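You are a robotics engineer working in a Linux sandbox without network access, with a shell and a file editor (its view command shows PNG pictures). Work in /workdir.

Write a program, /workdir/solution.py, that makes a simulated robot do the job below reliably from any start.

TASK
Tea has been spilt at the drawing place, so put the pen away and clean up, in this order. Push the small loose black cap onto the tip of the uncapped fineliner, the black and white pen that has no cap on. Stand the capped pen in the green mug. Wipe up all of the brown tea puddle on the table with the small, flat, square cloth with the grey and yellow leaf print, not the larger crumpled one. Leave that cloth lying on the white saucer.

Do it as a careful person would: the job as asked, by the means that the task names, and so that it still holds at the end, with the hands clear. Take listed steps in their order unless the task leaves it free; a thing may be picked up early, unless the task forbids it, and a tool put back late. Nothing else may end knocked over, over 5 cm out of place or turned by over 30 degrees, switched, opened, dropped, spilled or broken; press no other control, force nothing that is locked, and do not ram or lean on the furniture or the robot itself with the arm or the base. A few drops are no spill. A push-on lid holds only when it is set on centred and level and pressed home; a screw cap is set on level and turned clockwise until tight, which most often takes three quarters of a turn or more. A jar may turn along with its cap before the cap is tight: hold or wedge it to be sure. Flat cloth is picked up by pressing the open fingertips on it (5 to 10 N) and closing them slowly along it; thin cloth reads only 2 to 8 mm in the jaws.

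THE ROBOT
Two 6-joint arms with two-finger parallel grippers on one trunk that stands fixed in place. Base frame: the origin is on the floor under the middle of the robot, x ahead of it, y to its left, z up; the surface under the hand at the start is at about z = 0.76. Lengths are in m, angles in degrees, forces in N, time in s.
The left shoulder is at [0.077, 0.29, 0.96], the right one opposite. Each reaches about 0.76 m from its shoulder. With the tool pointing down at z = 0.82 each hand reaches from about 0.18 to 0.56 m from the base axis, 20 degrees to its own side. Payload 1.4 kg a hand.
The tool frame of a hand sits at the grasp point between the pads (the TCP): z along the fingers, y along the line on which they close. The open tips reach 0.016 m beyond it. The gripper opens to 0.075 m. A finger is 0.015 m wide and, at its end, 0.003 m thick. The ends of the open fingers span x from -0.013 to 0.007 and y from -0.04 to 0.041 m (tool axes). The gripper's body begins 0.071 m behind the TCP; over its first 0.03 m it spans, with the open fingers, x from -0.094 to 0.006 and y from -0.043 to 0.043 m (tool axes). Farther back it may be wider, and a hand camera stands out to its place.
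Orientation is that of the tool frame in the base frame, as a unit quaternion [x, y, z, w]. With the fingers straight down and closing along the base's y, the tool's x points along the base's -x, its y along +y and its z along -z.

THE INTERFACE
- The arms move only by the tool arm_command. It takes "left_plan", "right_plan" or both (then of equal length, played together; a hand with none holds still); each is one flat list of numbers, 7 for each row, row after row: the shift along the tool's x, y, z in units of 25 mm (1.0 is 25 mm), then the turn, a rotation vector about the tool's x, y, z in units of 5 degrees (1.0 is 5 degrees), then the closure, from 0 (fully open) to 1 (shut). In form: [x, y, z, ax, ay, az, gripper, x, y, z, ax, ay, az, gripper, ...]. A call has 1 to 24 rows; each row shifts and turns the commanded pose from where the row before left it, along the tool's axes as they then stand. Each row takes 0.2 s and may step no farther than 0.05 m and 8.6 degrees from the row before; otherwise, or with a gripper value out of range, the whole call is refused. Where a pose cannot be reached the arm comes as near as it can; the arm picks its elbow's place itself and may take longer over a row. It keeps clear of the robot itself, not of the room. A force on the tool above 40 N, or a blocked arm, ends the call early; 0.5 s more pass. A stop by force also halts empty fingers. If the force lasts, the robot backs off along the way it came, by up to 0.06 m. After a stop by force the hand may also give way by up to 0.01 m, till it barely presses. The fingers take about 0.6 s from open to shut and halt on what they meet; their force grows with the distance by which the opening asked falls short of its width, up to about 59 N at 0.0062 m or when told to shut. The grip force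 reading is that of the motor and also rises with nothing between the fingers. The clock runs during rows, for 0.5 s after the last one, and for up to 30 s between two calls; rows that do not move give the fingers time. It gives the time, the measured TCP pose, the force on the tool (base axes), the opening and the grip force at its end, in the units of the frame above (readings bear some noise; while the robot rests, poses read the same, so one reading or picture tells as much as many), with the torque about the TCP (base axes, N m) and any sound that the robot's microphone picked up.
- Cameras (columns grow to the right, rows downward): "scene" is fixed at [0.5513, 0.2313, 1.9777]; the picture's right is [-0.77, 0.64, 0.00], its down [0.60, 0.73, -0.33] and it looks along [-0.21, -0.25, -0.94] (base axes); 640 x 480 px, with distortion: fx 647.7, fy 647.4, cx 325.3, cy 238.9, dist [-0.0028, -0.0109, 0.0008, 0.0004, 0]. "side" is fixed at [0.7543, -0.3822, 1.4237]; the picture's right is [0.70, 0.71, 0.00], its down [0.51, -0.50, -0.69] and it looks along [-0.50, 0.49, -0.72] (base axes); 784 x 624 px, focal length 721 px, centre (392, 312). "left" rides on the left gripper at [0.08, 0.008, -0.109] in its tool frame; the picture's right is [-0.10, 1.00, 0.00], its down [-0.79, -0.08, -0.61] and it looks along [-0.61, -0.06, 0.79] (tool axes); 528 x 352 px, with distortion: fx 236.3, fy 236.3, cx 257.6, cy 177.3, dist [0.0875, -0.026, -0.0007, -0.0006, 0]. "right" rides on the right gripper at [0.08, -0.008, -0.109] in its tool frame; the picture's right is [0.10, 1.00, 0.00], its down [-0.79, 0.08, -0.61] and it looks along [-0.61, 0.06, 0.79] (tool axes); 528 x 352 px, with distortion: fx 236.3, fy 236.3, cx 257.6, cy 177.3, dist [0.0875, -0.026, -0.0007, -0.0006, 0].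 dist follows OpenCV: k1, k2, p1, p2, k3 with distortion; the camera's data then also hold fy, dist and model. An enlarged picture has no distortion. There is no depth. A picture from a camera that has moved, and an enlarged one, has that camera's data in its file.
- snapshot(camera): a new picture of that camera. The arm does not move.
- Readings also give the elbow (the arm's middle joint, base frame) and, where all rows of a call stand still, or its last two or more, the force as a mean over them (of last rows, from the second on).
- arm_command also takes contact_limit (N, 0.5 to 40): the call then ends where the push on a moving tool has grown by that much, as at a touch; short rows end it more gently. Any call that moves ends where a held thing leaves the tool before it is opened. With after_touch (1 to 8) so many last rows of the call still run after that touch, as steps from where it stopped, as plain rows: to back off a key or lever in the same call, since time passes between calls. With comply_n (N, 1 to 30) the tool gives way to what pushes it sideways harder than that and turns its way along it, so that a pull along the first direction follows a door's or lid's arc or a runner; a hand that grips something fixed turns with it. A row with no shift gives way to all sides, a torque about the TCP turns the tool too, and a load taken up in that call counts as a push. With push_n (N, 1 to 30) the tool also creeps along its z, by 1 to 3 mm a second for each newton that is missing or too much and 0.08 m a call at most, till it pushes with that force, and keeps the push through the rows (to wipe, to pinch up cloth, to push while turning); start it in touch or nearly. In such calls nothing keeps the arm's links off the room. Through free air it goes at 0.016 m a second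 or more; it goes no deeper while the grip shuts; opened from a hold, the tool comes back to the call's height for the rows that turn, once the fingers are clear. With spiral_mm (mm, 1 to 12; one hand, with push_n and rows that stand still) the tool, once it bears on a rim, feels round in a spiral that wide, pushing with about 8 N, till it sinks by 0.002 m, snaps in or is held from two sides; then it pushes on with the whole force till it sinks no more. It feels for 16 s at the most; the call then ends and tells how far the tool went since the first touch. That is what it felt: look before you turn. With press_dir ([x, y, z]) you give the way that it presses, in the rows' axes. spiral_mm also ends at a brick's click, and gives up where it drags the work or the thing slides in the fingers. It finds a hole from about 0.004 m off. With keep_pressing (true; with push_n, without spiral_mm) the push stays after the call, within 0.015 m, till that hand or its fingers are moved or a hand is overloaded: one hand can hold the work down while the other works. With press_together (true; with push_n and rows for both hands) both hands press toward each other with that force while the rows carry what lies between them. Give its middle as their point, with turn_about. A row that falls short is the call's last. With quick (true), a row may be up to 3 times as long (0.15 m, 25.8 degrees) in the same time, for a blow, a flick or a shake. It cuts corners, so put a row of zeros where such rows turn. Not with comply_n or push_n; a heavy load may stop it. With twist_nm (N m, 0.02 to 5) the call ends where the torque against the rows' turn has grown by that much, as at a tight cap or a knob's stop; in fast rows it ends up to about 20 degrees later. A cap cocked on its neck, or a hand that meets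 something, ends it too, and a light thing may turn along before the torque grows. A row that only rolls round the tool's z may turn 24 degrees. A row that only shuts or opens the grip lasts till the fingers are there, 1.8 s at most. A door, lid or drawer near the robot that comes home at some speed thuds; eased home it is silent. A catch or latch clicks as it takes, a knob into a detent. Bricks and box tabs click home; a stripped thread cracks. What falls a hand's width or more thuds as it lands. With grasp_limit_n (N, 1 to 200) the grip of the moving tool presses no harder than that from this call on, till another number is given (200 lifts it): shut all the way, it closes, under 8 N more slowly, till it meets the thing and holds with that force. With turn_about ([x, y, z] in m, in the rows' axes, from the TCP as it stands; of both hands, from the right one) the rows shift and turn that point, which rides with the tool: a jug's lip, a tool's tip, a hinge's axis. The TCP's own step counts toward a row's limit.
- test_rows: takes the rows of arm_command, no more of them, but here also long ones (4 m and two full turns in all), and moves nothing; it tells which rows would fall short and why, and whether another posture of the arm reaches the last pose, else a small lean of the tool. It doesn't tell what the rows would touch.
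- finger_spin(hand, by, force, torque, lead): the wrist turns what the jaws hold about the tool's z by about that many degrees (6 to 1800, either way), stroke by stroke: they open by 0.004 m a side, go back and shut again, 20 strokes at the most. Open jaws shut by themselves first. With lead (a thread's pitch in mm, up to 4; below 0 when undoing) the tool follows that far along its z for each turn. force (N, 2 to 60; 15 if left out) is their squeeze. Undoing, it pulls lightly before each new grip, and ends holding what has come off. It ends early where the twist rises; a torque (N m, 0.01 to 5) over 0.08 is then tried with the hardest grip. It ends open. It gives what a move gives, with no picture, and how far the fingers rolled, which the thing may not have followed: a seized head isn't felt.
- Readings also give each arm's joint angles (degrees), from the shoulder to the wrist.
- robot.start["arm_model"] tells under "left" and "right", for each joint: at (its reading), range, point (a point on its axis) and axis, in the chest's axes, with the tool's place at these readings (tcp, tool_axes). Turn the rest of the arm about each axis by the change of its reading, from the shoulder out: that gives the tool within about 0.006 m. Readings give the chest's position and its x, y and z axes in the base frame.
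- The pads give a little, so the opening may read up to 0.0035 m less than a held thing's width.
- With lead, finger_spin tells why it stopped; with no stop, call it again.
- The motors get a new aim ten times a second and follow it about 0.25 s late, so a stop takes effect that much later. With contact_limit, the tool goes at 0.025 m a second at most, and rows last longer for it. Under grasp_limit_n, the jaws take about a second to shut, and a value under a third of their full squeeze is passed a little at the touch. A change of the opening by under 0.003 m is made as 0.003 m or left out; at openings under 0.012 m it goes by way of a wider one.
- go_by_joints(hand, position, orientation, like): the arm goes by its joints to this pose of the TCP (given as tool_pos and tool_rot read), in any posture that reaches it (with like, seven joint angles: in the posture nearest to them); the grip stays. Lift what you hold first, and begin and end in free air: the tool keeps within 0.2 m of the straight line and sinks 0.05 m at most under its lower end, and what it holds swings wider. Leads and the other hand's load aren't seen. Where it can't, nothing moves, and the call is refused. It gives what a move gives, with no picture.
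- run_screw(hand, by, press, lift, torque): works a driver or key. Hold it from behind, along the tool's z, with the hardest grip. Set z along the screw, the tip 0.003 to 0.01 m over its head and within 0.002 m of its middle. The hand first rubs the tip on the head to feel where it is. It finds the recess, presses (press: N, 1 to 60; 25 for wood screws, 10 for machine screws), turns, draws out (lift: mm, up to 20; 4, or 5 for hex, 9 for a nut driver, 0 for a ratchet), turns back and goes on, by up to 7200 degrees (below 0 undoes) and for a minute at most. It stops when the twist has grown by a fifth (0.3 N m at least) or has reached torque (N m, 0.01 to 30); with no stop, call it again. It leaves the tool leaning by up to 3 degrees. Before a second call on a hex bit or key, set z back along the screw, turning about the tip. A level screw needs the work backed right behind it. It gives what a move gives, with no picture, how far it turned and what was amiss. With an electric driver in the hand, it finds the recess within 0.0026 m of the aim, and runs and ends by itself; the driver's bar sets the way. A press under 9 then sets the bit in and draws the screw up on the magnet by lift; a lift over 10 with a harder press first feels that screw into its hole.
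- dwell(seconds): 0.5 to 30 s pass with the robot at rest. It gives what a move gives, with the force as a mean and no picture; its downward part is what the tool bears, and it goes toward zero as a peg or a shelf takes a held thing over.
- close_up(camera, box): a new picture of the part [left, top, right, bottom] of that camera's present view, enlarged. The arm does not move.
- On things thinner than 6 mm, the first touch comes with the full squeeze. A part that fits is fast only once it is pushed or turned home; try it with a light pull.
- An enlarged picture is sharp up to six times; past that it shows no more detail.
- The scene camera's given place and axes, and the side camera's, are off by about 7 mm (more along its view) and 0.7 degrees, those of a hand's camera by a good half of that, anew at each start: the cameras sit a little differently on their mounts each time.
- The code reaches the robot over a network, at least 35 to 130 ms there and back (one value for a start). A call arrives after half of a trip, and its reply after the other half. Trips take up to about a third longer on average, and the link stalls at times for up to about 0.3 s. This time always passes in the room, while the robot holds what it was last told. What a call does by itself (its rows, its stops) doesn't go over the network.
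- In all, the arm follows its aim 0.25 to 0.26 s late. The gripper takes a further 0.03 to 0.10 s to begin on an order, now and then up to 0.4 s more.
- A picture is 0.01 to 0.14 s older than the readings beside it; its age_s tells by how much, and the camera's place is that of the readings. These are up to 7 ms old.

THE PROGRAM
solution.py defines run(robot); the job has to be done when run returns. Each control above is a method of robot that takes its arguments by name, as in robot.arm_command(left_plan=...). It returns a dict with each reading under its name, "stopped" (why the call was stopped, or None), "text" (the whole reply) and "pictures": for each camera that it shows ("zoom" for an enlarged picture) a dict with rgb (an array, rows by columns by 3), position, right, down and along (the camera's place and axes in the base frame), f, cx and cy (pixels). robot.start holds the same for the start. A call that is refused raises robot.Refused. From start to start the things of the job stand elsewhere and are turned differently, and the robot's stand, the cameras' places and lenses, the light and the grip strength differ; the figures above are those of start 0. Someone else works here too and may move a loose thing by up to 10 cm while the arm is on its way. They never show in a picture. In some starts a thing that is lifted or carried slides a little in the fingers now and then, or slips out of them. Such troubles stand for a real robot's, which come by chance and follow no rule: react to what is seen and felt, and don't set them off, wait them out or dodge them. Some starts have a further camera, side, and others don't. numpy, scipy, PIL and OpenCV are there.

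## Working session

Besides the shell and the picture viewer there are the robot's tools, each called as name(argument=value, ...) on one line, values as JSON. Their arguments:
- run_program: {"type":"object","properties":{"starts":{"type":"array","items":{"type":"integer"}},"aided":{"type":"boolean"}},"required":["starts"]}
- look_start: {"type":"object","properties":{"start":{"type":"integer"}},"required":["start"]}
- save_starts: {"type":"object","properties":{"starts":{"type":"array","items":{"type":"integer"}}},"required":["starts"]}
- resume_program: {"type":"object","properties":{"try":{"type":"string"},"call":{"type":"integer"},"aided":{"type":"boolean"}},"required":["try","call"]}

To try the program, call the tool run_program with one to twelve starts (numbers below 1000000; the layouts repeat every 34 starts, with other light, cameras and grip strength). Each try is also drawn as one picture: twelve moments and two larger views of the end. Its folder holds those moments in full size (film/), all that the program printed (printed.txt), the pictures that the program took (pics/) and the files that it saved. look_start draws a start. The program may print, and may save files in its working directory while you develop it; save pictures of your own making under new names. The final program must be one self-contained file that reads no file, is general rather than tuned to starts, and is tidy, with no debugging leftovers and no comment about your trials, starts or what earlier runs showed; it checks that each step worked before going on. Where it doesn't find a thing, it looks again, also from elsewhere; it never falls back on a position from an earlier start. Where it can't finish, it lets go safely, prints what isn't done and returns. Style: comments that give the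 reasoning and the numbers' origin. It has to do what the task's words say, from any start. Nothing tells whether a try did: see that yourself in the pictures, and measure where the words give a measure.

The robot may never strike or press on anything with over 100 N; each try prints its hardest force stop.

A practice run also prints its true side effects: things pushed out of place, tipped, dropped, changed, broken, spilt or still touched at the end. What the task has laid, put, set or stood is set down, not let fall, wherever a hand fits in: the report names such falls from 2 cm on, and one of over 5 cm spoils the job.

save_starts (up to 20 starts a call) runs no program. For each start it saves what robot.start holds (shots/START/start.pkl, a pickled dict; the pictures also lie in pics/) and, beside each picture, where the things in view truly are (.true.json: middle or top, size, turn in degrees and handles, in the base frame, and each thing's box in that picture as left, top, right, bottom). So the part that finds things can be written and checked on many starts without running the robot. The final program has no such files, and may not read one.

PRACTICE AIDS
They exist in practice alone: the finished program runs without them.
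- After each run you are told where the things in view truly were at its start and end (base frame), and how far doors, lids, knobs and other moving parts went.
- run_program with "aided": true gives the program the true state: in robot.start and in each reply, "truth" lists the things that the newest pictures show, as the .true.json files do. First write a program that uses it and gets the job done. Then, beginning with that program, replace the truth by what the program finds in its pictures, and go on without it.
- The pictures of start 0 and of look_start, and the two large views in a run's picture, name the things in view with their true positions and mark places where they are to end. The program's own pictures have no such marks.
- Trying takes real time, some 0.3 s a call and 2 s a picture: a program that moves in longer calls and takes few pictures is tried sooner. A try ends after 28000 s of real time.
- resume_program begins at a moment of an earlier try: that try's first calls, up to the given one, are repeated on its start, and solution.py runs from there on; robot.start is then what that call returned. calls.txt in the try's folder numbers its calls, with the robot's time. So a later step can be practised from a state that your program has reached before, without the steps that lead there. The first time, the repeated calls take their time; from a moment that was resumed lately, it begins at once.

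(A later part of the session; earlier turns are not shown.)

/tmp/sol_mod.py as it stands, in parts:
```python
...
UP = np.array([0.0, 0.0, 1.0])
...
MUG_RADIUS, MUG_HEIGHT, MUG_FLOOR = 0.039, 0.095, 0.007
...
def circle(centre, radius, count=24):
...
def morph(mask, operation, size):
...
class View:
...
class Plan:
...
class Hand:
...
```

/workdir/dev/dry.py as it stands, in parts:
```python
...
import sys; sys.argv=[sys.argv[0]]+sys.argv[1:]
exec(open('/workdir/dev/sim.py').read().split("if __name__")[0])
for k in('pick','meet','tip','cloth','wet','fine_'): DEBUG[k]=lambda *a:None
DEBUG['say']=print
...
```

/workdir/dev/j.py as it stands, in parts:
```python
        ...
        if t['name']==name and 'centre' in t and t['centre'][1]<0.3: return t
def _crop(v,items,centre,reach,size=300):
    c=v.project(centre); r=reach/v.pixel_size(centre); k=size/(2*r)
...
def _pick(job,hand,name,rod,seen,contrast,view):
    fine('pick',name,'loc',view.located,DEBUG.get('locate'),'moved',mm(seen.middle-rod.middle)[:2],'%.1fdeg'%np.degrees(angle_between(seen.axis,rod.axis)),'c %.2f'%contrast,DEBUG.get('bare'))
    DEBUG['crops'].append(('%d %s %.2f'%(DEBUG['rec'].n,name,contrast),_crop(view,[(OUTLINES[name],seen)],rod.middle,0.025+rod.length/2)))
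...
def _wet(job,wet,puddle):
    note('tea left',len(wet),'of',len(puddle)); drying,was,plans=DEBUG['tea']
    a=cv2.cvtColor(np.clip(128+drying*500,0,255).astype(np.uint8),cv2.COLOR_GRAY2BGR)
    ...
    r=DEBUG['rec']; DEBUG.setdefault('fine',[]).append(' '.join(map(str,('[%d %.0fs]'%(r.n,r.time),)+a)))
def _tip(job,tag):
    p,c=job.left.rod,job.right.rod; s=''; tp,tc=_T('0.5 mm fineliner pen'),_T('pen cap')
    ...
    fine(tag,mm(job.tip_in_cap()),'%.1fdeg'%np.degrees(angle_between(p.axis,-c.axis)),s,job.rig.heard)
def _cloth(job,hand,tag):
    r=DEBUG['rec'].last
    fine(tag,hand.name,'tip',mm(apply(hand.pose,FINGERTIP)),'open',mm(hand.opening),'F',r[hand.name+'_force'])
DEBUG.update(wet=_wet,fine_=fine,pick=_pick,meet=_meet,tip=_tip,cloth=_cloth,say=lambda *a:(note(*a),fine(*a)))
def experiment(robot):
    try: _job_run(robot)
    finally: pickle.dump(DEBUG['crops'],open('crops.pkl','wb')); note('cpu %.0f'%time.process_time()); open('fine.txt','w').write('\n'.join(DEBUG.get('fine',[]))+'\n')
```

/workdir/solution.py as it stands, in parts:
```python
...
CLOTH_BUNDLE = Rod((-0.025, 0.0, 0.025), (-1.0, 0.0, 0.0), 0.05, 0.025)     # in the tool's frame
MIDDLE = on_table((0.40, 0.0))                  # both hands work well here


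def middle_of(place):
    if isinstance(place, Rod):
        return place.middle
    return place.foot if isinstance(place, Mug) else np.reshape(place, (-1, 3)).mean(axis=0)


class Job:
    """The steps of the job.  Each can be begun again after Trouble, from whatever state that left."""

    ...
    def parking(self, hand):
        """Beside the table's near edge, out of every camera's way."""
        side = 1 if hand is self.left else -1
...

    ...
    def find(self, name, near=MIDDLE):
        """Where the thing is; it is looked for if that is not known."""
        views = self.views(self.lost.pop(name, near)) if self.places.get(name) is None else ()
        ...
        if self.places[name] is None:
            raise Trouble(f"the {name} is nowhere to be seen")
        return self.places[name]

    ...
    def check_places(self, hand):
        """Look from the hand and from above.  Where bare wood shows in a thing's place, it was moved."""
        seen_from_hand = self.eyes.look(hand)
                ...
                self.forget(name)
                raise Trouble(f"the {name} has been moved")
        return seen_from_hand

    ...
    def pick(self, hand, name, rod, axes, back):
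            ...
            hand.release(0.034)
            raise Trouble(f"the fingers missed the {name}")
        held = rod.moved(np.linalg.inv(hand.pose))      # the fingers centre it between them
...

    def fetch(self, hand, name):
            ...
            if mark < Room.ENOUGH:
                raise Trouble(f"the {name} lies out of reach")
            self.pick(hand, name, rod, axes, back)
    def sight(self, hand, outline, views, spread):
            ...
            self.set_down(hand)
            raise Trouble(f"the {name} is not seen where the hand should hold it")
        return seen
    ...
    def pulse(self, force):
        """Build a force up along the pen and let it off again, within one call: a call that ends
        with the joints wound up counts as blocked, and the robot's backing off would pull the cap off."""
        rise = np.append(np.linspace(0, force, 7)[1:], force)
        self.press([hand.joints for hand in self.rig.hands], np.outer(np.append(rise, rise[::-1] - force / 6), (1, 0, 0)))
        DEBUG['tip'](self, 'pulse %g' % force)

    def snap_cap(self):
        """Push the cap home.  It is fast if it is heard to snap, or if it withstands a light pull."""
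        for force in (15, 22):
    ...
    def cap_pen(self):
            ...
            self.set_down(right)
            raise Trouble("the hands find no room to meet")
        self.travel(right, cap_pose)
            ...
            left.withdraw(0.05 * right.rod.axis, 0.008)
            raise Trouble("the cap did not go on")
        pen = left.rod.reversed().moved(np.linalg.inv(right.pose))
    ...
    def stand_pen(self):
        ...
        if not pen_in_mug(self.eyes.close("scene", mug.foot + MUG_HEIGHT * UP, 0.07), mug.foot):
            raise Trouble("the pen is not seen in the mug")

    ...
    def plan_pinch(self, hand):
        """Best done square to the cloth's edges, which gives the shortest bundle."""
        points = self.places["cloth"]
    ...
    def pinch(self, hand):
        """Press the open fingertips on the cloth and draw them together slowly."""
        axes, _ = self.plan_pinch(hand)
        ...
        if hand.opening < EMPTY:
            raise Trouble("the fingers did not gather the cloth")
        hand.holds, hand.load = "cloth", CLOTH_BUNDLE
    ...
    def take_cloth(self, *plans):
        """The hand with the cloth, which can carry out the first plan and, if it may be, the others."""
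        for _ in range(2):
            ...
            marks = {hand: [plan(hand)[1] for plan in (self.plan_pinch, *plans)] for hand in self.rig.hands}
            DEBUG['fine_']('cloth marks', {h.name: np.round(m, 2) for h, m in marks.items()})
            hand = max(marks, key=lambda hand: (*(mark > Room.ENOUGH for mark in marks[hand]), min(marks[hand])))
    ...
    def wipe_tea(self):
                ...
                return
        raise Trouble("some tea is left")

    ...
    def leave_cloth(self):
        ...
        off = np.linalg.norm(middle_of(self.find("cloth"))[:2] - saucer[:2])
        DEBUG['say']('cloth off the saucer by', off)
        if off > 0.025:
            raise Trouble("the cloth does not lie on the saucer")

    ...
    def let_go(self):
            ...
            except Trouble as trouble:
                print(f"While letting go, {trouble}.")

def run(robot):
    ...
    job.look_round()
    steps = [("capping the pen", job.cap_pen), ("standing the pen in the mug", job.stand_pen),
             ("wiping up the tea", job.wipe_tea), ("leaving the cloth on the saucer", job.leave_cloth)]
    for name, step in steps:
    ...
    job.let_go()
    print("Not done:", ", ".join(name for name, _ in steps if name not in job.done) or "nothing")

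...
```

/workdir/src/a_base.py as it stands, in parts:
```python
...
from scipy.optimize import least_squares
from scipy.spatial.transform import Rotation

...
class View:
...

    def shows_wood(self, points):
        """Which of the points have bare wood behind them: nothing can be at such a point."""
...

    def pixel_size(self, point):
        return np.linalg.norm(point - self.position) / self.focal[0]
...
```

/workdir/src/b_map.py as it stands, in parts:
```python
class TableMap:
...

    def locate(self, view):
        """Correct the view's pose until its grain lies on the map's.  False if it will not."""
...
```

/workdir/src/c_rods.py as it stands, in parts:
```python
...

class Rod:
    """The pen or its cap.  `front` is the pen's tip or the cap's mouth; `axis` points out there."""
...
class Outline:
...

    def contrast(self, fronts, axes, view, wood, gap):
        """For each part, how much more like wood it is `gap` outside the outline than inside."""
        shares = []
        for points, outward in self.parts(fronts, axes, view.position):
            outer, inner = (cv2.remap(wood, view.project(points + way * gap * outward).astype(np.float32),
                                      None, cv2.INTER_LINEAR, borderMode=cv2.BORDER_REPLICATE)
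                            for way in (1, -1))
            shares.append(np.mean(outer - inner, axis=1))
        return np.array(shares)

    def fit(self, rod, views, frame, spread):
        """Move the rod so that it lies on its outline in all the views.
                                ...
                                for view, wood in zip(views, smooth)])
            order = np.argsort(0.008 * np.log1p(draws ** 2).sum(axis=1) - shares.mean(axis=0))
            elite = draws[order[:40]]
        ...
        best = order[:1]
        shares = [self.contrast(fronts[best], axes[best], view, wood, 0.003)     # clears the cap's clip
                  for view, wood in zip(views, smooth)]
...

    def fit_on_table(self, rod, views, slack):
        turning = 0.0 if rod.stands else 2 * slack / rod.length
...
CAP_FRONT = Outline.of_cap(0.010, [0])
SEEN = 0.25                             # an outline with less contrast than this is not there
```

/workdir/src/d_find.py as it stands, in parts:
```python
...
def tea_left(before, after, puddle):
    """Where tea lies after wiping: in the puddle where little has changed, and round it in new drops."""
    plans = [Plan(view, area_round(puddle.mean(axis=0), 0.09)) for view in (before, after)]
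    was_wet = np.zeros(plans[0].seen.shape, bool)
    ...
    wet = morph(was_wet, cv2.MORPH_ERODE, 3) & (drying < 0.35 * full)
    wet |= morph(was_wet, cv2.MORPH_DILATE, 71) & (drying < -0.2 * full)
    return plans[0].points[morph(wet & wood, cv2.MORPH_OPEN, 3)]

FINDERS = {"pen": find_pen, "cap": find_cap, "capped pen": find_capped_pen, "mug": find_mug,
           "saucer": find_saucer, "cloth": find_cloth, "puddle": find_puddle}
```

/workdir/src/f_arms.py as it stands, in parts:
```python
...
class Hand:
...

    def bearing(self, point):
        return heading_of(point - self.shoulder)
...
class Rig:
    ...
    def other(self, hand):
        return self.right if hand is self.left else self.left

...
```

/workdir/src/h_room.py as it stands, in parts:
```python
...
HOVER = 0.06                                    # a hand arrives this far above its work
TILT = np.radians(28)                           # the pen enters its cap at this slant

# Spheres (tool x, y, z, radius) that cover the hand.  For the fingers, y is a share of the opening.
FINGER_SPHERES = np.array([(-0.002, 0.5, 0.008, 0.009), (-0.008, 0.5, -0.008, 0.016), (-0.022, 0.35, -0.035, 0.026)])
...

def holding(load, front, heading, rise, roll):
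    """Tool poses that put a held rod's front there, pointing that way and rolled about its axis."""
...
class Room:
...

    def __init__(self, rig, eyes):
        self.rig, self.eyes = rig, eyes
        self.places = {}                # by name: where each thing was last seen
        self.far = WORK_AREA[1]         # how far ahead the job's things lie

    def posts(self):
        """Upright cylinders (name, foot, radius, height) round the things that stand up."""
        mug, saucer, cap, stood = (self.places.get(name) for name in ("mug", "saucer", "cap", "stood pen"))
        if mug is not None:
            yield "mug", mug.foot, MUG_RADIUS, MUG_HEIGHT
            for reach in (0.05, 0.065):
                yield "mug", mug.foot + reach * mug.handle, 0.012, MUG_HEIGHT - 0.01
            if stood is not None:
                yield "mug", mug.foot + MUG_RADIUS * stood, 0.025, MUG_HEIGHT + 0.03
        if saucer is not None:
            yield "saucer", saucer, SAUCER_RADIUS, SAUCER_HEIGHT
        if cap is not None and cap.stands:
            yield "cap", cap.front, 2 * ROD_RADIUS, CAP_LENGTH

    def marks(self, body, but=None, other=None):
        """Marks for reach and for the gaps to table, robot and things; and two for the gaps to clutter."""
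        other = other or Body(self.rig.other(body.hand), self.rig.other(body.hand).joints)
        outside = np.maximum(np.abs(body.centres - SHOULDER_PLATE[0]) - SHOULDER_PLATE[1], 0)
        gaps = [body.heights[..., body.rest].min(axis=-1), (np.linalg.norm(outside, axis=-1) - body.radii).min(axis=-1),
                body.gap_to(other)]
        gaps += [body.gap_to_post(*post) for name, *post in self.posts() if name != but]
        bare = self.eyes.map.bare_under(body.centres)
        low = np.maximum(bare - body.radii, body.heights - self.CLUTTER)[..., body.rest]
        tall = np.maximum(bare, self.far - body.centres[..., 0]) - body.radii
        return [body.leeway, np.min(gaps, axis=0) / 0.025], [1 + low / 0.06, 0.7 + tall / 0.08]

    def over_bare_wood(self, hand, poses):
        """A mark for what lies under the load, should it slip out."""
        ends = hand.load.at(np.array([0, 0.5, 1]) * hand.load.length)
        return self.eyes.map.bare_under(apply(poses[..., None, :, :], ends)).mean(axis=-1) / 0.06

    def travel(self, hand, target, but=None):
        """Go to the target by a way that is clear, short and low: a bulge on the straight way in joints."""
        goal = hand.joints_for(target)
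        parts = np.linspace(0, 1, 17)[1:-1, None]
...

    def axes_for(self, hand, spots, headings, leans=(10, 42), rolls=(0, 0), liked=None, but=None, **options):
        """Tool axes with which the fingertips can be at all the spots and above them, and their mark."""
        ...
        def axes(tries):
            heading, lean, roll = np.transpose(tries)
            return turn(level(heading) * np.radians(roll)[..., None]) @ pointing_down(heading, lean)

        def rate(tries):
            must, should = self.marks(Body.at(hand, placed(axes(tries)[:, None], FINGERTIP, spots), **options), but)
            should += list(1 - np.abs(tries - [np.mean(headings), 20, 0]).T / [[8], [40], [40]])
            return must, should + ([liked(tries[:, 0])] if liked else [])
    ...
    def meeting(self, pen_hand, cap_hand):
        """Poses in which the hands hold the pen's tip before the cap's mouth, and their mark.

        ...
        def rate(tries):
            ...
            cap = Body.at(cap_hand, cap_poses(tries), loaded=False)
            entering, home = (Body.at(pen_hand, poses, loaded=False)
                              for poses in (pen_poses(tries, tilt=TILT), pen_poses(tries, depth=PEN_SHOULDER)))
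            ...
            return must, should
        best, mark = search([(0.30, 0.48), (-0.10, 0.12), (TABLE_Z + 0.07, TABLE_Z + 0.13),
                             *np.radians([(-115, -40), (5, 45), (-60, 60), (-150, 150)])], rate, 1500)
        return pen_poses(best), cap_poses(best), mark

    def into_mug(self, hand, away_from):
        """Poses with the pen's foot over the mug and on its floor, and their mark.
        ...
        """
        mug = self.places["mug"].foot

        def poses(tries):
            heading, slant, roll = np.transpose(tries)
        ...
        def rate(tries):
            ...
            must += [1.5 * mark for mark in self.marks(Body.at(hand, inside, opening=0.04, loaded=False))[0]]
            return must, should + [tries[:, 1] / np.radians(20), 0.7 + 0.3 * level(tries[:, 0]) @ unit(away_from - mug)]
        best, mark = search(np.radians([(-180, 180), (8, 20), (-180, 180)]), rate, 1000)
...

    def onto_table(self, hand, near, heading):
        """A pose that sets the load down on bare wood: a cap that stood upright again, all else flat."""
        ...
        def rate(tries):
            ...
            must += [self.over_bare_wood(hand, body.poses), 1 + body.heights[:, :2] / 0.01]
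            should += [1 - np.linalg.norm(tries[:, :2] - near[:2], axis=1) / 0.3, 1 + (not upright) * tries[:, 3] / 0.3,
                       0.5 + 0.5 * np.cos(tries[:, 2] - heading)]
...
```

View /workdir/v/a.png

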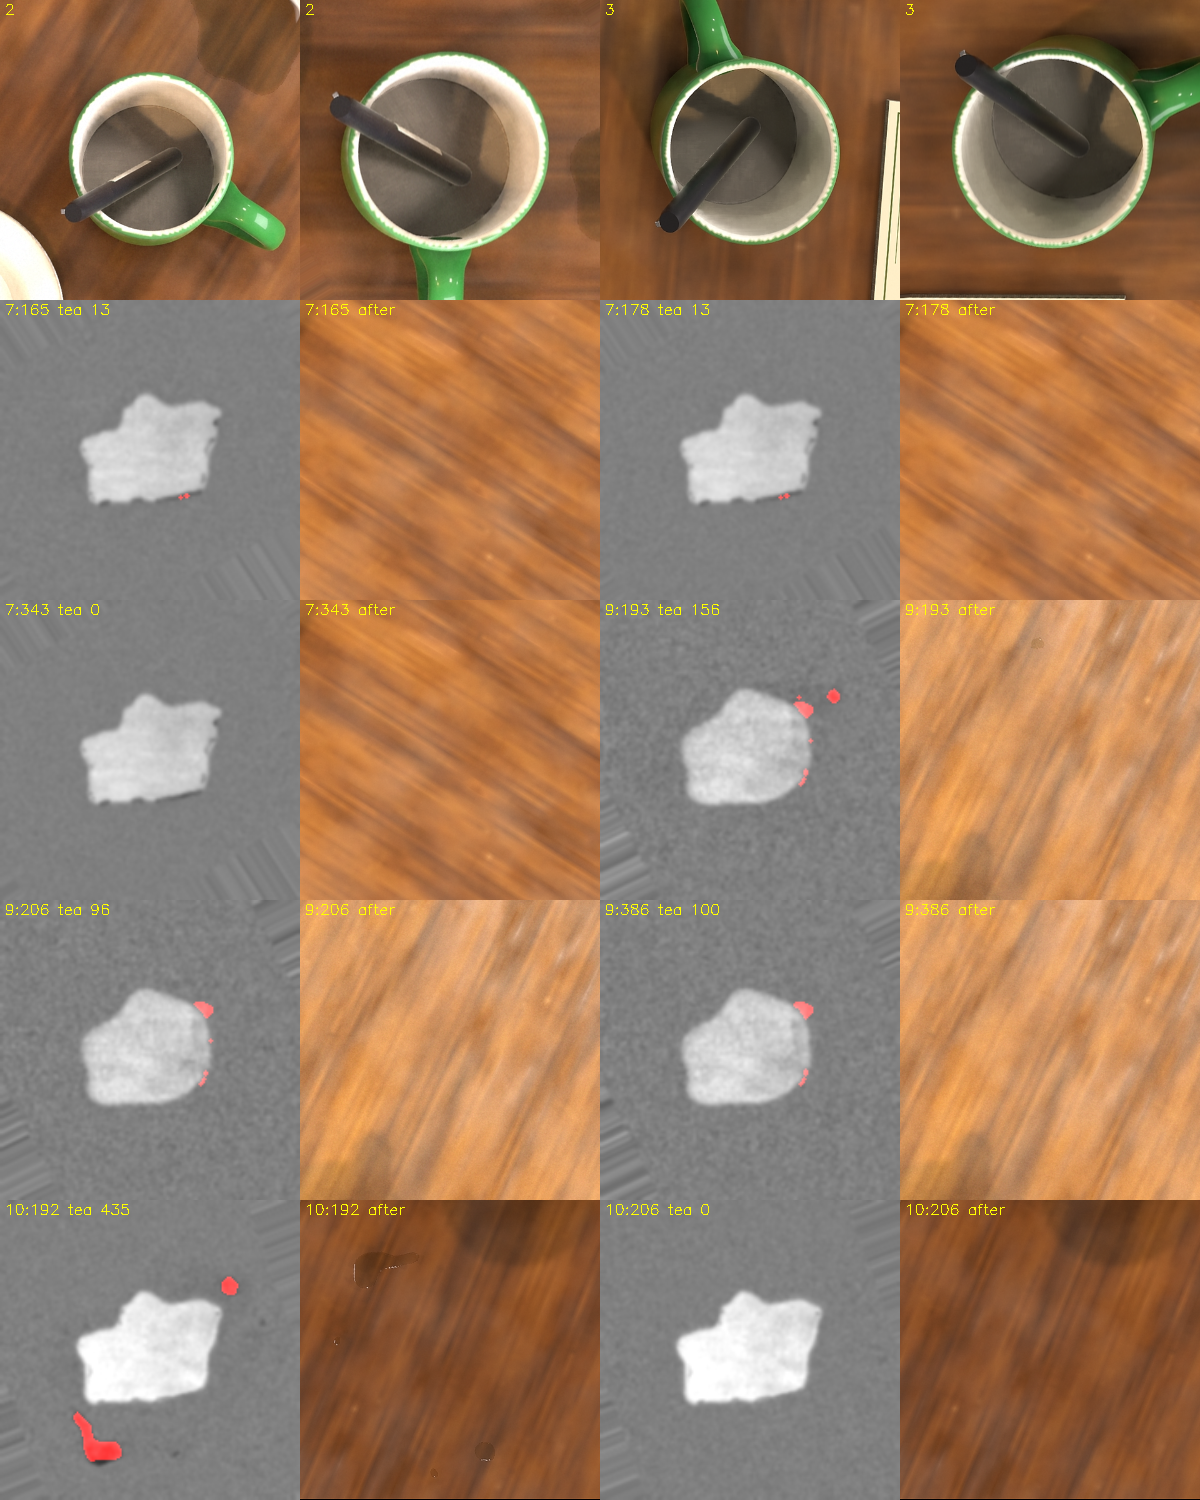

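```bash
cd /workdir && cat > dev/ed.py <<'EOF'
def sub(f,a,b,n=1):
    f='/workdir/'+f; s=open(f).read(); assert s.count(a)>=1,(f,a); open(f,'w').write(s.replace(a,b) if n==0 else s.replace(a,b,n))
def between(f,a,b,new):
    """replace from marker a up to (not including) marker b"""
    f='/workdir/'+f; s=open(f).read(); i=s.index(a); j=s.index(b,i+1) if b else len(s); open(f,'w').write(s[:i]+new+s[j:])
EOF
python3 - <<'EOF'
exec(open('/workdir/dev/ed.py').read())
between('src/d_find.py','def pen_in_mug','def find_saucer','''def pen_in_mug(view, foot):
    """Whether a black bar, about as wide as the pen, shows within the mug's rim."""
    plan = Plan(view, area_round(foot, MUG_RADIUS + 0.01), MUG_HEIGHT)
    inside = (np.linalg.norm(plan.points[..., :2] - foot[:2], axis=2) < MUG_RADIUS - 0.002) & plan.seen
    narrow = cv2.morphologyEx(plan.light, cv2.MORPH_BLACKHAT, cv2.getStructuringElement(cv2.MORPH_ELLIPSE, (17, 17)))
    black = (narrow > 0.2) & (plan.light < np.percentile(plan.light[inside], 95) - 1.0)
    DEBUG['in mug'] = int(np.sum(morph(black, cv2.MORPH_OPEN, 5) & inside))
    return np.sum(morph(black, cv2.MORPH_OPEN, 5) & inside) > 40


''')
EOF
cat > dev/t11.py <<'EOF'
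exec(open('/workdir/dev/off.py').read())
for run in sorted(os.listdir('runs')):
    if run<'014' or not os.path.exists(f'runs/{run}/log.pkl'): continue
    try: sv=survey_of(run)
    except Exception as e: continue
    mug=find_mug(sv)
    if mug is None: print(run,'no mug'); continue
    pen_in_mug(sv,mug.foot); out=[DEBUG['in mug']]
    for n,c,nm,v in views(load(run)):
        if c=='scene' and nm=='close_up' and np.linalg.norm(v.project(mug.foot+MUG_HEIGHT*UP)-v.size/2)<60 and n>20: pen_in_mug(v,mug.foot); out.append((n,DEBUG['in mug']))
    print(run,out)
o=[]
for k in range(40):
    v=View(pickle.load(open(f'shots/{k}/start.pkl','rb'))['pictures']['scene']); mug=find_mug(v)
    if mug: pen_in_mug(v,mug.foot); o.append(DEBUG['in mug'])
print(o)
EOF
python3 dev/t11.py
```

```text
014_start0 [0]
015_start0 [0]
016_start0 [0]
016_start19 [95]
016_start8 [314]
017_start0 [0, (90, 680)]
017_start19 [95, (93, 1045), (130, 1027)]
018_start0 [0, (87, 642)]
018_start1 [124, (81, 121), (90, 129), (99, 126)]
018_start10 [226, (162, 677)]
018_start2 [222, (107, 787)]
018_start3 [230, (87, 652)]
018_start6 [96, (227, 1135)]
018_start7 [0, (135, 579)]
018_start9 [216, (163, 1032)]
019_start12 [39]
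019_start6 [96]
019_start7 [0]
019_start9 [216]
[0, 0, 181, 250, 210, 33, 315, 0, 263, 216, 183, 33, 132, 189, 59, 161, 0, 41, 70, 305, 71, 0, 0, 0, 0, 91, 180, 248, 0, 93, 245, 293, 154, 162, 272, 194, 0, 28]
```

```bash
cd /workdir && python3 - <<'EOF'
exec(open('/workdir/dev/ed.py').read())
between('src/d_find.py','def pen_in_mug','def find_saucer','''def pen_in_mug(view, foot):
    """Whether the pale ring of the mug's rim is broken by something black that leans on it."""
    radii = np.arange(MUG_RADIUS - 0.008, MUG_RADIUS, 0.0005)[:, None, None]
    colours, seen = view.sample(circle(foot + MUG_HEIGHT * UP, radii, 240))
    rim = colours.mean(axis=2).max(axis=0)[seen.all(axis=0)]
    DEBUG['in mug'] = round(float(np.sort(rim)[3] / np.median(rim)), 2)
    return len(rim) > 120 and np.sum(rim < 0.5 * np.median(rim)) > 3


''')
EOF
python3 dev/t11.py
```

```text
014_start0 [0.89]
015_start0 [0.89]
016_start0 [0.89]
016_start19 [0.91]
016_start8 [0.78]
017_start0 [0.89, (90, 0.23)]
017_start19 [0.91, (93, 0.21), (130, 0.21)]
018_start0 [0.89, (87, 0.25)]
018_start1 [0.88, (81, 0.91), (90, 0.91), (99, 0.91)]
018_start10 [0.91, (162, 0.19)]
018_start2 [0.78, (107, 0.29)]
018_start3 [0.84, (87, 0.23)]
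018_start6 [0.96, (227, 0.23)]
018_start7 [0.84, (135, 0.3)]
018_start9 [0.9, (163, 0.26)]
019_start12 [0.91]
019_start6 [0.96]
019_start7 [0.84]
019_start9 [0.9]
[0.8, 0.86, 0.81, 0.86, 0.5, 0.34, 0.81, 0.82, 0.76, 0.89, 0.85, 0.76, 0.81, 0.85, 0.79, 0.84, 0.8, 0.86, 0.34, 0.82, 0.8, 0.74, 0.86, 0.61, 0.79, 0.46, 0.9, 0.84, 0.66, 0.55, 0.88, 0.59, 0.76, 0.82, 0.83, 0.31, 0.8, 0.77]
```

```bash
cd /workdir && python3 - <<'EOF'
exec(open('/workdir/dev/ed.py').read())
sub('src/d_find.py','rim < 0.5 * np.median','rim < 0.55 * np.median')
# --- wood test moves to the map
between('src/a_base.py','    def shows_wood','    def pixel_size','')
sub('src/b_map.py','    def locate(self','''    def shows_wood(self, view, points):
        """The share of the points that have bare wood behind them in the view: nothing can be there."""
        smooth = copy.copy(view)
        smooth.rgb = blur(view.rgb.astype(np.float32), 1.0)

        def redness(points):
            colours, seen = (values[0] for values in smooth.sample(points[None]))
            return np.log((colours[:, 0] + 8) / (colours[:, 1] + 8)) * (seen & (colours[:, 0] > 50))
        wood = redness(self.plan.points[::8, ::8][self.bare[::8, ::8] > 0.02])
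        usual = np.percentile(wood[wood > 0], 70) if np.any(wood > 0) else np.inf
        return np.mean(redness(points) > max(0.75 * usual, 0.22))      # lamplit white stays below 0.22

    def locate(self''')
# --- outlines: parts outside the picture don't count
between('src/c_rods.py','    def contrast','    def fit(','''    def contrast(self, fronts, axes, view, wood, gap):
        """For each part, how much more like wood it is `gap` outside the outline than inside.
        NaN for a part that lies outside the picture."""
        shares = []
        for points, outward in self.parts(fronts, axes, view.position):
            outer, inner = (cv2.remap(wood, view.project(points + way * gap * outward).astype(np.float32),
                                      None, cv2.INTER_LINEAR, borderValue=np.nan) for way in (1, -1))
            shares.append(np.ma.masked_invalid(outer - inner).mean(axis=1).filled(np.nan))
        return np.array(shares)

''')
sub('src/c_rods.py','- shares.mean(axis=0))','- np.nan_to_num(shares, nan=SEEN).mean(axis=0))')
between('src/c_rods.py','        shares = [self.contrast(fronts[best]','    def fit_on_table','''        shares = np.ravel([self.contrast(fronts[best], axes[best], view, wood, 0.003)     # clears the clip
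                           for view, wood in zip(views, smooth)])
        DEBUG['fit'] = shares
        shares = shares[np.isfinite(shares)]
        contrast = (shares.min() + shares.mean()) / 2 if len(shares) >= 2 * len(views) else 0.0
        return Rod(fronts[best[0]], axes[best[0]], rod.length), contrast

''')
sub('src/c_rods.py','SEEN = 0.25                             # an outline with less contrast than this is not there\n','')
sub('src/c_rods.py','class Rod:','SEEN = 0.25         # an outline with less contrast than this is not there\n\n\nclass Rod:')
# --- tea
sub('src/d_find.py','area_round(puddle.mean(axis=0), 0.09)','area_round(puddle.mean(axis=0), 0.11)')
sub('src/d_find.py','cv2.MORPH_DILATE, 71)','cv2.MORPH_DILATE, 101)')
# --- arms
f='src/f_arms.py'
sub(f,'return self.right if hand is self.left else self.left','return self.right if hand.name == "left" else self.left')
sub(f,'''    def bearing(self, point):''','''    def supposing(self, load):
        """A copy to plan with, which has that load."""
        hand = copy.copy(self)
        hand.load = load
        return hand

    def bearing(self, point):''')
# --- room
f='src/h_room.py'
between(f,'    def __init__(self, rig, eyes):','    def marks','''    def __init__(self, rig, eyes):
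        self.rig, self.eyes = rig, eyes
        self.places = {}                # by name: where each thing on the table was last seen
        self.doubted = set()            # the names of those that have been moved since
        self.stood_pen = None           # the way that the pen leans in the mug
        self.far = WORK_AREA[1]         # how far ahead the job's things lie

    def posts(self):
        """Upright cylinders (name, foot, radius, height) round the things that stand up."""
        mug, saucer, cap = (self.places.get(name) for name in ("mug", "saucer", "cap"))
        posts = []
        if mug is not None:
            posts += [("mug", mug.foot, MUG_RADIUS, MUG_HEIGHT)]
            posts += [("mug", mug.foot + reach * mug.handle, 0.012, MUG_HEIGHT - 0.01) for reach in (0.05, 0.065)]
            if self.stood_pen is not None:
                posts += [("mug", mug.foot + MUG_RADIUS * self.stood_pen, 0.025, MUG_HEIGHT + 0.03)]
        if saucer is not None:
            posts += [("saucer", saucer, SAUCER_RADIUS, SAUCER_HEIGHT)]
        if cap is not None and cap.stands:
            posts += [("cap", cap.front, 2 * ROD_RADIUS, CAP_LENGTH)]
        return [(name, foot, radius + MOVED * (name in self.doubted), height) for name, foot, radius, height in posts]

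    def without_arms(self, view):
        """The scene camera's view with the arms masked out: a camera's bracket looks much like a pen."""
        mask = np.zeros(view.rgb.shape[:2], np.uint8)
        for body in (Body(hand, hand.joints) for hand in self.rig.hands):
            for centre, radius in zip(body.centres, body.radii):
                cv2.circle(mask, view.project(centre).astype(int).tolist(),
                           int((radius + 0.012) / view.pixel_size(centre)), 1, cv2.FILLED)
        view.hidden = mask > 0
        return view

    def survey(self):
        return self.without_arms(self.eyes.survey())

    def close(self, point, reach):
        return self.without_arms(self.eyes.close("scene", point, reach))

''')
sub(f,'TILT = np.radians(28)                           # the pen enters its cap at this slant\n','''TILT = np.radians(28)                           # the pen enters its cap at this slant
MOVED = 0.10                                    # how far someone may have moved a thing
''')
between(f,'            entering, home = ','            eye = ','''            entering, *others = (Body.at(pen_hand, pen_poses(tries, depth, tilt), loaded=False) for depth, tilt
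                                 in ((0.0, TILT), (-0.04, TILT), (-0.02, 0.0), (PEN_SHOULDER, 0.0)))
            must, should = self.marks(cap)
            for pen in (entering, *others):
                must += self.marks(pen, other=cap)[0] + [pen.heights / 0.04]
''')
sub(f,'(TABLE_Z + 0.07, TABLE_Z + 0.13)','(TABLE_Z + 0.07, TABLE_Z + 0.15)')
sub(f,'return pen_poses(best), cap_poses(best), mark','return pen_poses(best, -0.04, TILT), cap_poses(best), mark')
sub(f,'''hold the pen's tip before the cap's mouth, and their mark.''','''hold the pen's tip 4 cm before the cap's mouth, and their mark.''')
sub(f,'''    def into_mug(self, hand, away_from):''','''    def into_mug(self, hand):''')
sub(f,'''        mug = self.places["mug"].foot
''','''        mug = self.places["mug"].foot
        to_puddle = unit(middle_of(self.places.get("puddle", MIDDLE)) - mug)       # leave that side free
''')
sub(f,'level(tries[:, 0]) @ unit(away_from - mug)]','level(tries[:, 0]) @ to_puddle]')
sub(f,'''def holding(load''','''def middle_of(place):
    """The middle of a thing's place, whichever form that has."""
    if isinstance(place, Rod):
        return place.middle
    return place.foot if isinstance(place, Mug) else np.reshape(place, (-1, 3)).mean(axis=0)


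def holding(load''')
sub(f,'MOVED = 0.10 ','MIDDLE = on_table((0.40, 0.0))                  # both hands work well here\nMOVED = 0.10 ')
sub(f,'def onto_table(self, hand, near, heading):','def onto_table(self, hand, heading):')
sub(f,'tries[:, :2] - near[:2]','tries[:, :2] - MIDDLE[:2]')
EOF
cat > src/j_job.py <<'EOF'


# ---------------------------------------------------------------------------------- looking and handling

OUTLINES = {"pen": WHOLE_PEN, "cap": WHOLE_CAP, "capped pen": CAPPED_PEN}
CLOTH_BUNDLE = Rod((-0.025, 0.0, 0.025), (-1.0, 0.0, 0.0), 0.05, 0.025)     # in the tool's frame


class Grasp:
    """A way of taking a rod from the table: `backward` has its front on the camera's side."""

    def __init__(self, room, hand, name, rod, backward):
        self.hand, self.rod = hand, rod
        if rod.stands:
            self.back, headings = 0.020, hand.bearing(rod.front) + np.radians([-60, 30])
        else:
            self.back = {"pen": 0.075, "cap": 0.028, "capped pen": CAPPED_LENGTH - 0.02}[name]
            headings = np.repeat(heading_of(-rod.axis if backward else rod.axis), 2)
        self.axes, self.mark = room.axes_for(hand, rod.at(self.back), headings, (0, 38), 8 if backward else 20,
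                                             but=name, opening=0.04, loaded=False)

    def pose(self, height=0.0):
        if self.rod.stands:     # the pads reach a little past the grip, and leave the mouth free
            return placed(self.axes, (0.0, 0.0, 0.012), self.rod.at(self.back) + height * UP)
        return placed(self.axes, FINGERTIP, on_table(self.rod.at(self.back), height - 0.001))

    def outcome(self):
        """The hand as it would be with the rod in it."""
        return self.hand.supposing(self.rod.moved(np.linalg.inv(self.pose())))


class Worker:
    """Finds things, takes them up and sets them down."""

    def __init__(self, robot):
        self.rig = Rig(robot)
        self.eyes = Eyes(self.rig)
        self.room = Room(self.rig, self.eyes)
        self.places = self.room.places
        self.misjudged = set()          # things that seemed moved and were not

    def parking(self, hand):
        """Beside the table's near edge, out of every camera's way."""
        side = 1 if hand is self.rig.left else -1
        return pose_of(pointing_down(side * np.pi / 4), [0.2, side * 0.52, 0.97])

    def look_round(self):
        for hand in self.rig.hands:
            hand.go(self.parking(hand), 0.04)
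        view = self.room.survey()
        self.eyes.map = TableMap(view)
        for name in ("pen", "cap", "mug", "saucer", "cloth", "puddle"):
            self.spot(name, view)
        self.room.far = 0.05 + max(middle_of(place)[0] for place in (MIDDLE, *self.places.values()))

    def spot(self, name, view):
        """Whether the view shows the thing; if so, its place is noted."""
        place = FINDERS[name](view)
        if place is None:
            return False
        if name in self.room.doubted and np.linalg.norm(middle_of(place) - middle_of(self.places[name])) < 0.005:
            self.misjudged.add(name)
        self.places[name] = place
        self.room.doubted.discard(name)
        return True

    def travel(self, hand, target, but=None):
        """Rise clear of the table, and of a mug whose place is in doubt; then go to the target."""
        floor = 0.025 + (MUG_HEIGHT + 0.02) * ("mug" in self.room.doubted)
        lowest = Body(hand, hand.joints).heights.min()
        if lowest < floor:
            hand.withdraw((floor + 0.02 - lowest) * UP)
        self.room.travel(hand, target, but)

    def park(self, hand):
        if np.linalg.norm(twist(hand.pose, self.parking(hand))) > 0.15:
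            self.travel(hand, self.parking(hand))
            hand.fingers(FULL_OPENING)

    def uncover(self, point):
        """Move the hands so that the scene camera sees all that lies round the point."""
        for hand in sorted(self.rig.hands, key=lambda hand: bool(hand.holds)):
            if hand.holds:
                self.travel(hand, self.room.aside(hand, point))
            else:
                self.park(hand)

    def views(self, near):
        """One view of the table after another: from the scene camera, then from a free hand's."""
        self.uncover(near)
        yield self.room.survey()
        for hand in self.rig.hands:
            if hand.holds:
                self.travel(hand, self.room.aside(hand, on_table(hand.pose[:3, 3])))
                yield self.room.survey()
        for hand, side in zip(self.rig.hands, (1, -1)):
            if not hand.holds:
                for y in (0.25, 0.05):
                    spot = np.array([0.43, side * y, TABLE_Z + 0.18])
                    self.travel(hand, pose_of(pointing_down(hand.bearing(spot), 35), spot))
                    yield self.eyes.look(hand)
                self.park(hand)

    def find(self, name):
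        """Where the thing is; it is looked for if that is not known."""
        if name in self.room.doubted or name not in self.places:
            near = middle_of(self.places.get(name, MIDDLE))
            if not any(self.spot(name, view) for view in self.views(near)):
                raise Trouble(f"the {name} is nowhere to be seen")
        return self.places[name]

    def check_places(self, hand):
        """Look from the hand and from above.  Where bare wood shows in a thing's place, it was moved."""
        from_hand = self.eyes.look(hand)
        from_above = self.room.without_arms(self.eyes.whole("scene"))
        for name in ("mug", "saucer", "cloth"):
            if name not in self.places or name in self.room.doubted:
                continue
            middle = middle_of(self.places[name])
            if name == "mug":
                points = np.vstack([circle(middle + height * UP, MUG_RADIUS - 0.009) for height in (0.01, MUG_HEIGHT)])
            elif name == "saucer":
                points = circle(middle + SAUCER_HEIGHT * UP, SAUCER_RADIUS - 0.01)
            else:
                points = middle + 0.7 * (self.places[name][::37] - middle)
            views = [from_above] + [from_hand] * from_hand.located
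            bare = max(self.eyes.map.shows_wood(view, points) for view in views)
            DEBUG['bare'](name, bare)
            if bare > (0.3 if name in self.misjudged else 0.06):
                self.room.doubted.add(name)
                raise Trouble(f"the {name} has been moved")
        return from_hand

    def holder_of(self, name):
        return next((hand for hand in self.rig.hands if hand.holds == name), None)

    def lay_cloth(self, hand, spot, axes):
        self.travel(hand, placed(axes, FINGERTIP, spot + (HOVER + 0.02) * UP), but="saucer")
        self.check_places(hand)
        hand.go(placed(axes, FINGERTIP, spot + 0.015 * UP), 0.012)
        self.check_places(hand)
        hand.release(0.05, 8)
        hand.withdraw((HOVER + 0.02) * UP)

    def set_down(self, hand, heading=0.0):
        """Put what the hand holds on bare wood, a rod with about that heading, and park the hand."""
        if hand.holds == "cloth":
            spot = max(circle(MIDDLE, 0.04, 8), key=self.eyes.map.bare_under)
            axes, _ = self.room.axes_for(hand, spot + 0.02 * UP, hand.bearing(spot) + np.array([-1, 1]))
            self.lay_cloth(hand, spot, axes)
        elif hand.holds:
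            target = self.room.onto_table(hand, heading)
            self.travel(hand, shifted(target, 0.05 * UP))
            self.check_places(hand)
            hand.go(target, 0.008)
            hand.release(0.03)
            hand.withdraw(HOVER * UP)
        self.park(hand)

    def pick(self, name, grasp):
        """Take a rod.  On the way down the hand's camera checks twice that it is where it was."""
        hand = grasp.hand
        self.travel(hand, grasp.pose(HOVER))
        for height in (0.032, 0.0):
            view = self.check_places(hand) if height else self.eyes.look(hand)
            seen, contrast = OUTLINES[name].fit_on_table(grasp.rod, [view], 0.0015)
            DEBUG['pick'](self, hand, name, grasp.rod, seen, contrast, view)
            if contrast < SEEN or np.linalg.norm(seen.middle - grasp.rod.middle) > 0.012:
                self.room.doubted.add(name)
                raise Trouble(f"the {name} has been moved")
            grasp.rod = seen
            if height:
                hand.go(grasp.pose(height), 0.02, within=0.0015)
        hand.fingers(0.034)
        hand.go(grasp.pose(), 0.007, within=0.001 if name == "cap" else None)
        del self.places[name]
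        if name == "cap":       # close gently, or the first finger to arrive knocks it over
            hand.fingers(0.018)
            hand.fingers(0.0, grasp_limit_n=7)
        hand.fingers(0.0, grasp_limit_n=200)
        hand.fingers(0.0, 2)
        if not 0.006 < hand.opening < 0.0135:
            hand.release(0.034)
            raise Trouble(f"the fingers missed the {name}")
        held = grasp.rod.moved(np.linalg.inv(hand.pose))        # the fingers centre it between them
        hand.holds, hand.load = name, Rod(held.front * [1, 0, 1], held.axis * [1, 0, 1], held.length)
        hand.withdraw(0.045 * UP)

    def fetch(self, name, serves, heading=0.0):
        """The hand that holds the rod in a way that `serves` the next step.

        If it cannot be taken up so, it is taken anyhow and laid in the middle, with that heading.
        """
        for _ in range(4):
            hand = self.holder_of(name)
            if hand and serves(hand):
                return hand
            if hand:
                self.set_down(hand, heading)
            rod = self.find(name)
            self.uncover(rod.middle)
            if name == "capped pen":    # either end may stand in the mug
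                ways = [(rod, True), (rod.reversed(), True)]
            else:
                ways = [(rod, False)] + [(rod, True)] * (not rod.stands)
            grasps = [Grasp(self.room, hand, name, *way) for hand in self.rig.hands for way in ways]
            grasps = [grasp for grasp in grasps if grasp.mark > Room.ENOUGH]
            if not grasps:
                raise Trouble(f"the {name} lies out of reach")
            grasp = max(grasps, key=lambda grasp: (serves(grasp.outcome()), not grasp.hand.holds, grasp.mark))
            self.set_down(grasp.hand)
            self.pick(name, grasp)
        raise Trouble(f"the {name} cannot be got into a good grip")


# ---------------------------------------------------------------------------------- capping

class Capping:
    """The left hand holds the pen and the right hand the cap.  Places and forces are given in the
    cap's axes: into it, downward, and across.

    The pen's tip fits the mouth too closely to go in straight.  So it comes slanting down, and a
    little low; its upper edge dips into the mouth, and pushed upward it centres itself there.
    From that seat it can be brought in line and slid in.
    """

    AIM = np.array([-0.001, 0.0045, 0.0])       # the middle of the range from which it finds the seat
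    SEAT = np.array([0.0034, 0.0014, 0.0])      # where pictures show the tip when it is seated
    BEARING = np.array([2.0, -1.2, 0.0])        # the force that keeps it there

    def __init__(self, worker):
        self.worker, self.rig, self.eyes = worker, worker.rig, worker.eyes
        self.left, self.right = self.rig.hands
        self.force, self.postures, self.leads = None, None, None

    def sight(self, hand, outline, views, spread):
        """Where the views show what the hand holds.  It may have slid, so look wider if need be."""
        for times in (1, 3):
            seen, contrast = outline.fit(hand.rod, views, hand.pose, times * np.array(spread))
            DEBUG['meet'](self, hand, outline, seen, contrast, views)
            if contrast > 2 * SEEN:
                break
        if contrast < SEEN:
            name = hand.holds
            self.part()
            self.worker.set_down(hand)
            raise Trouble(f"the {name} is not seen where the hand should hold it")
        return seen

    def measure(self):
        """Learn how the pen and the cap lie in the hands, from two sides.  Gives the tip's place.

        Only their places relative to each other matter.  The cap rides with its hand's camera, and
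        the scene camera's picture is laid onto the cap, so the hands' misreadings drop out.
        """
        left, right = self.rig.hands
        spot = (left.rod.at(0.03) + right.rod.at(0.01)) / 2
        reach = 0.035 + np.linalg.norm(left.rod.front - right.rod.front) / 2
        near, above = (self.eyes.close(camera, spot, reach) for camera in ("right", "scene"))
        right.feel(self.sight(right, CAP_FRONT, [near], [0.0005, 0.0007, 0.001, 0.01, 0.003, 0.01]))
        cap = self.sight(right, CAP_FRONT, [above], [0.0015, 0.0015, 0.0015, 0.005, 0.015, 0.005])
        above.position = above.position + right.rod.front - cap.front
        right.feel(Rod(right.rod.front, cap.axis, CAP_LENGTH))
        left.feel(self.sight(left, PEN_FRONT, [near, above], [0.002, 0.0015, 0.002, 0.01, 0.025, 0.01]))
        DEBUG['tip'](self, 'seen')
        return self.tip

    @property
    def axes(self):
        return basis(-self.right.rod.axis, -UP)

    @property
    def tip(self):
        """Where the readings put the pen's tip."""
        return (self.left.rod.front - self.right.rod.front) @ self.axes

    def pen_pose(self, tilt, tip):
        """The left hand's pose with the pen so tilted, and its tip there."""
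        rotation = swing(self.left.rod.axis, self.axes @ level(tilt)) @ self.left.pose[:3, :3]
        return placed(rotation, self.left.load.front, self.right.rod.front + self.axes @ tip)

    def brace(self):
        """Take the hands' postures, and their commands' leads, as those with no force between them."""
        self.force, self.postures = np.zeros(3), [hand.joints for hand in self.rig.hands]
        self.leads = [hand.command - hand.joints for hand in self.rig.hands]

    def press(self, forces, posture=None):
        """Rows in which pen and cap push on each other with these forces, while the pen goes to a posture."""
        postures = [self.postures[0] if posture is None else posture, self.postures[1]]
        ways = np.linspace(self.postures, postures, len(forces) + 1, axis=1)[:, 1:]
        self.force, self.postures, forces = forces[-1], postures, forces @ self.axes.T
        self.rig.play({hand: np.clip(way + lead + hand.arm.give(way, hand.load.front, sign * forces),
                                     hand.arm.low, hand.arm.high)
                       for hand, way, lead, sign in zip(self.rig.hands, ways, self.leads, (1, -1))})

    def guide(self, tilt, tip, force):
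        """Lead the pen to that tilt and place while the force goes over to a new one."""
        self.press(np.linspace(self.force, force, 9)[1:], self.left.joints_for(self.pen_pose(tilt, tip)))
        DEBUG['tip'](self, 'guided')

    def part(self):
        """Let the force off, and draw the pen back from the cap."""
        if self.force is not None:
            self.press(np.linspace(self.force, 0.0, 4)[1:], self.left.joints)
        self.force = None
        self.left.withdraw(max(self.tip[0] + 0.02, 0.005) * self.right.rod.axis, 0.008)

    def seat(self):
        """Aim, touch, and push the tip into its seat.  False if pictures do not show it there."""
        for short in (0.012, 0.003, 0.0, 0.0, 0.0):
            self.left.go(self.pen_pose(TILT, self.AIM - [short, 0, 0]), 0.01, within=0.0008)
            miss = np.abs(self.measure() - self.AIM)
            if not short and np.all(miss < [0.002, 0.001, 0.001]):
                break
        self.brace()
        for push in (0.3, 2.0):
            self.guide(TILT, self.AIM + [0.003, 0, 0], (push, 0, 0))
        for _ in range(4):
            miss = self.measure() - self.SEAT
            if np.linalg.norm(miss[1:]) < 0.0007 and miss[0] > -0.0012:
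                return True
            if not (-0.0003 < miss[1] < 0.006 and abs(miss[2]) < 0.0012 + 1.5 * miss[1] and miss[0] < 0.002):
                return False        # from here it would slide off the rim
            self.guide(TILT, self.SEAT - miss * [0, 0.3, 0.5], self.BEARING)
        return False

    def slide_in(self):
        """Bring the seated pen in line and slide it in.  False if it goes astray."""
        for share in (2 / 3, 1 / 3, 0.0):
            self.guide(share * TILT, self.SEAT * [1, share, 0] + [0.003 * (1 - share), 0, 0], self.BEARING)
            if np.linalg.norm(self.tip[1:]) > 0.007:
                return False
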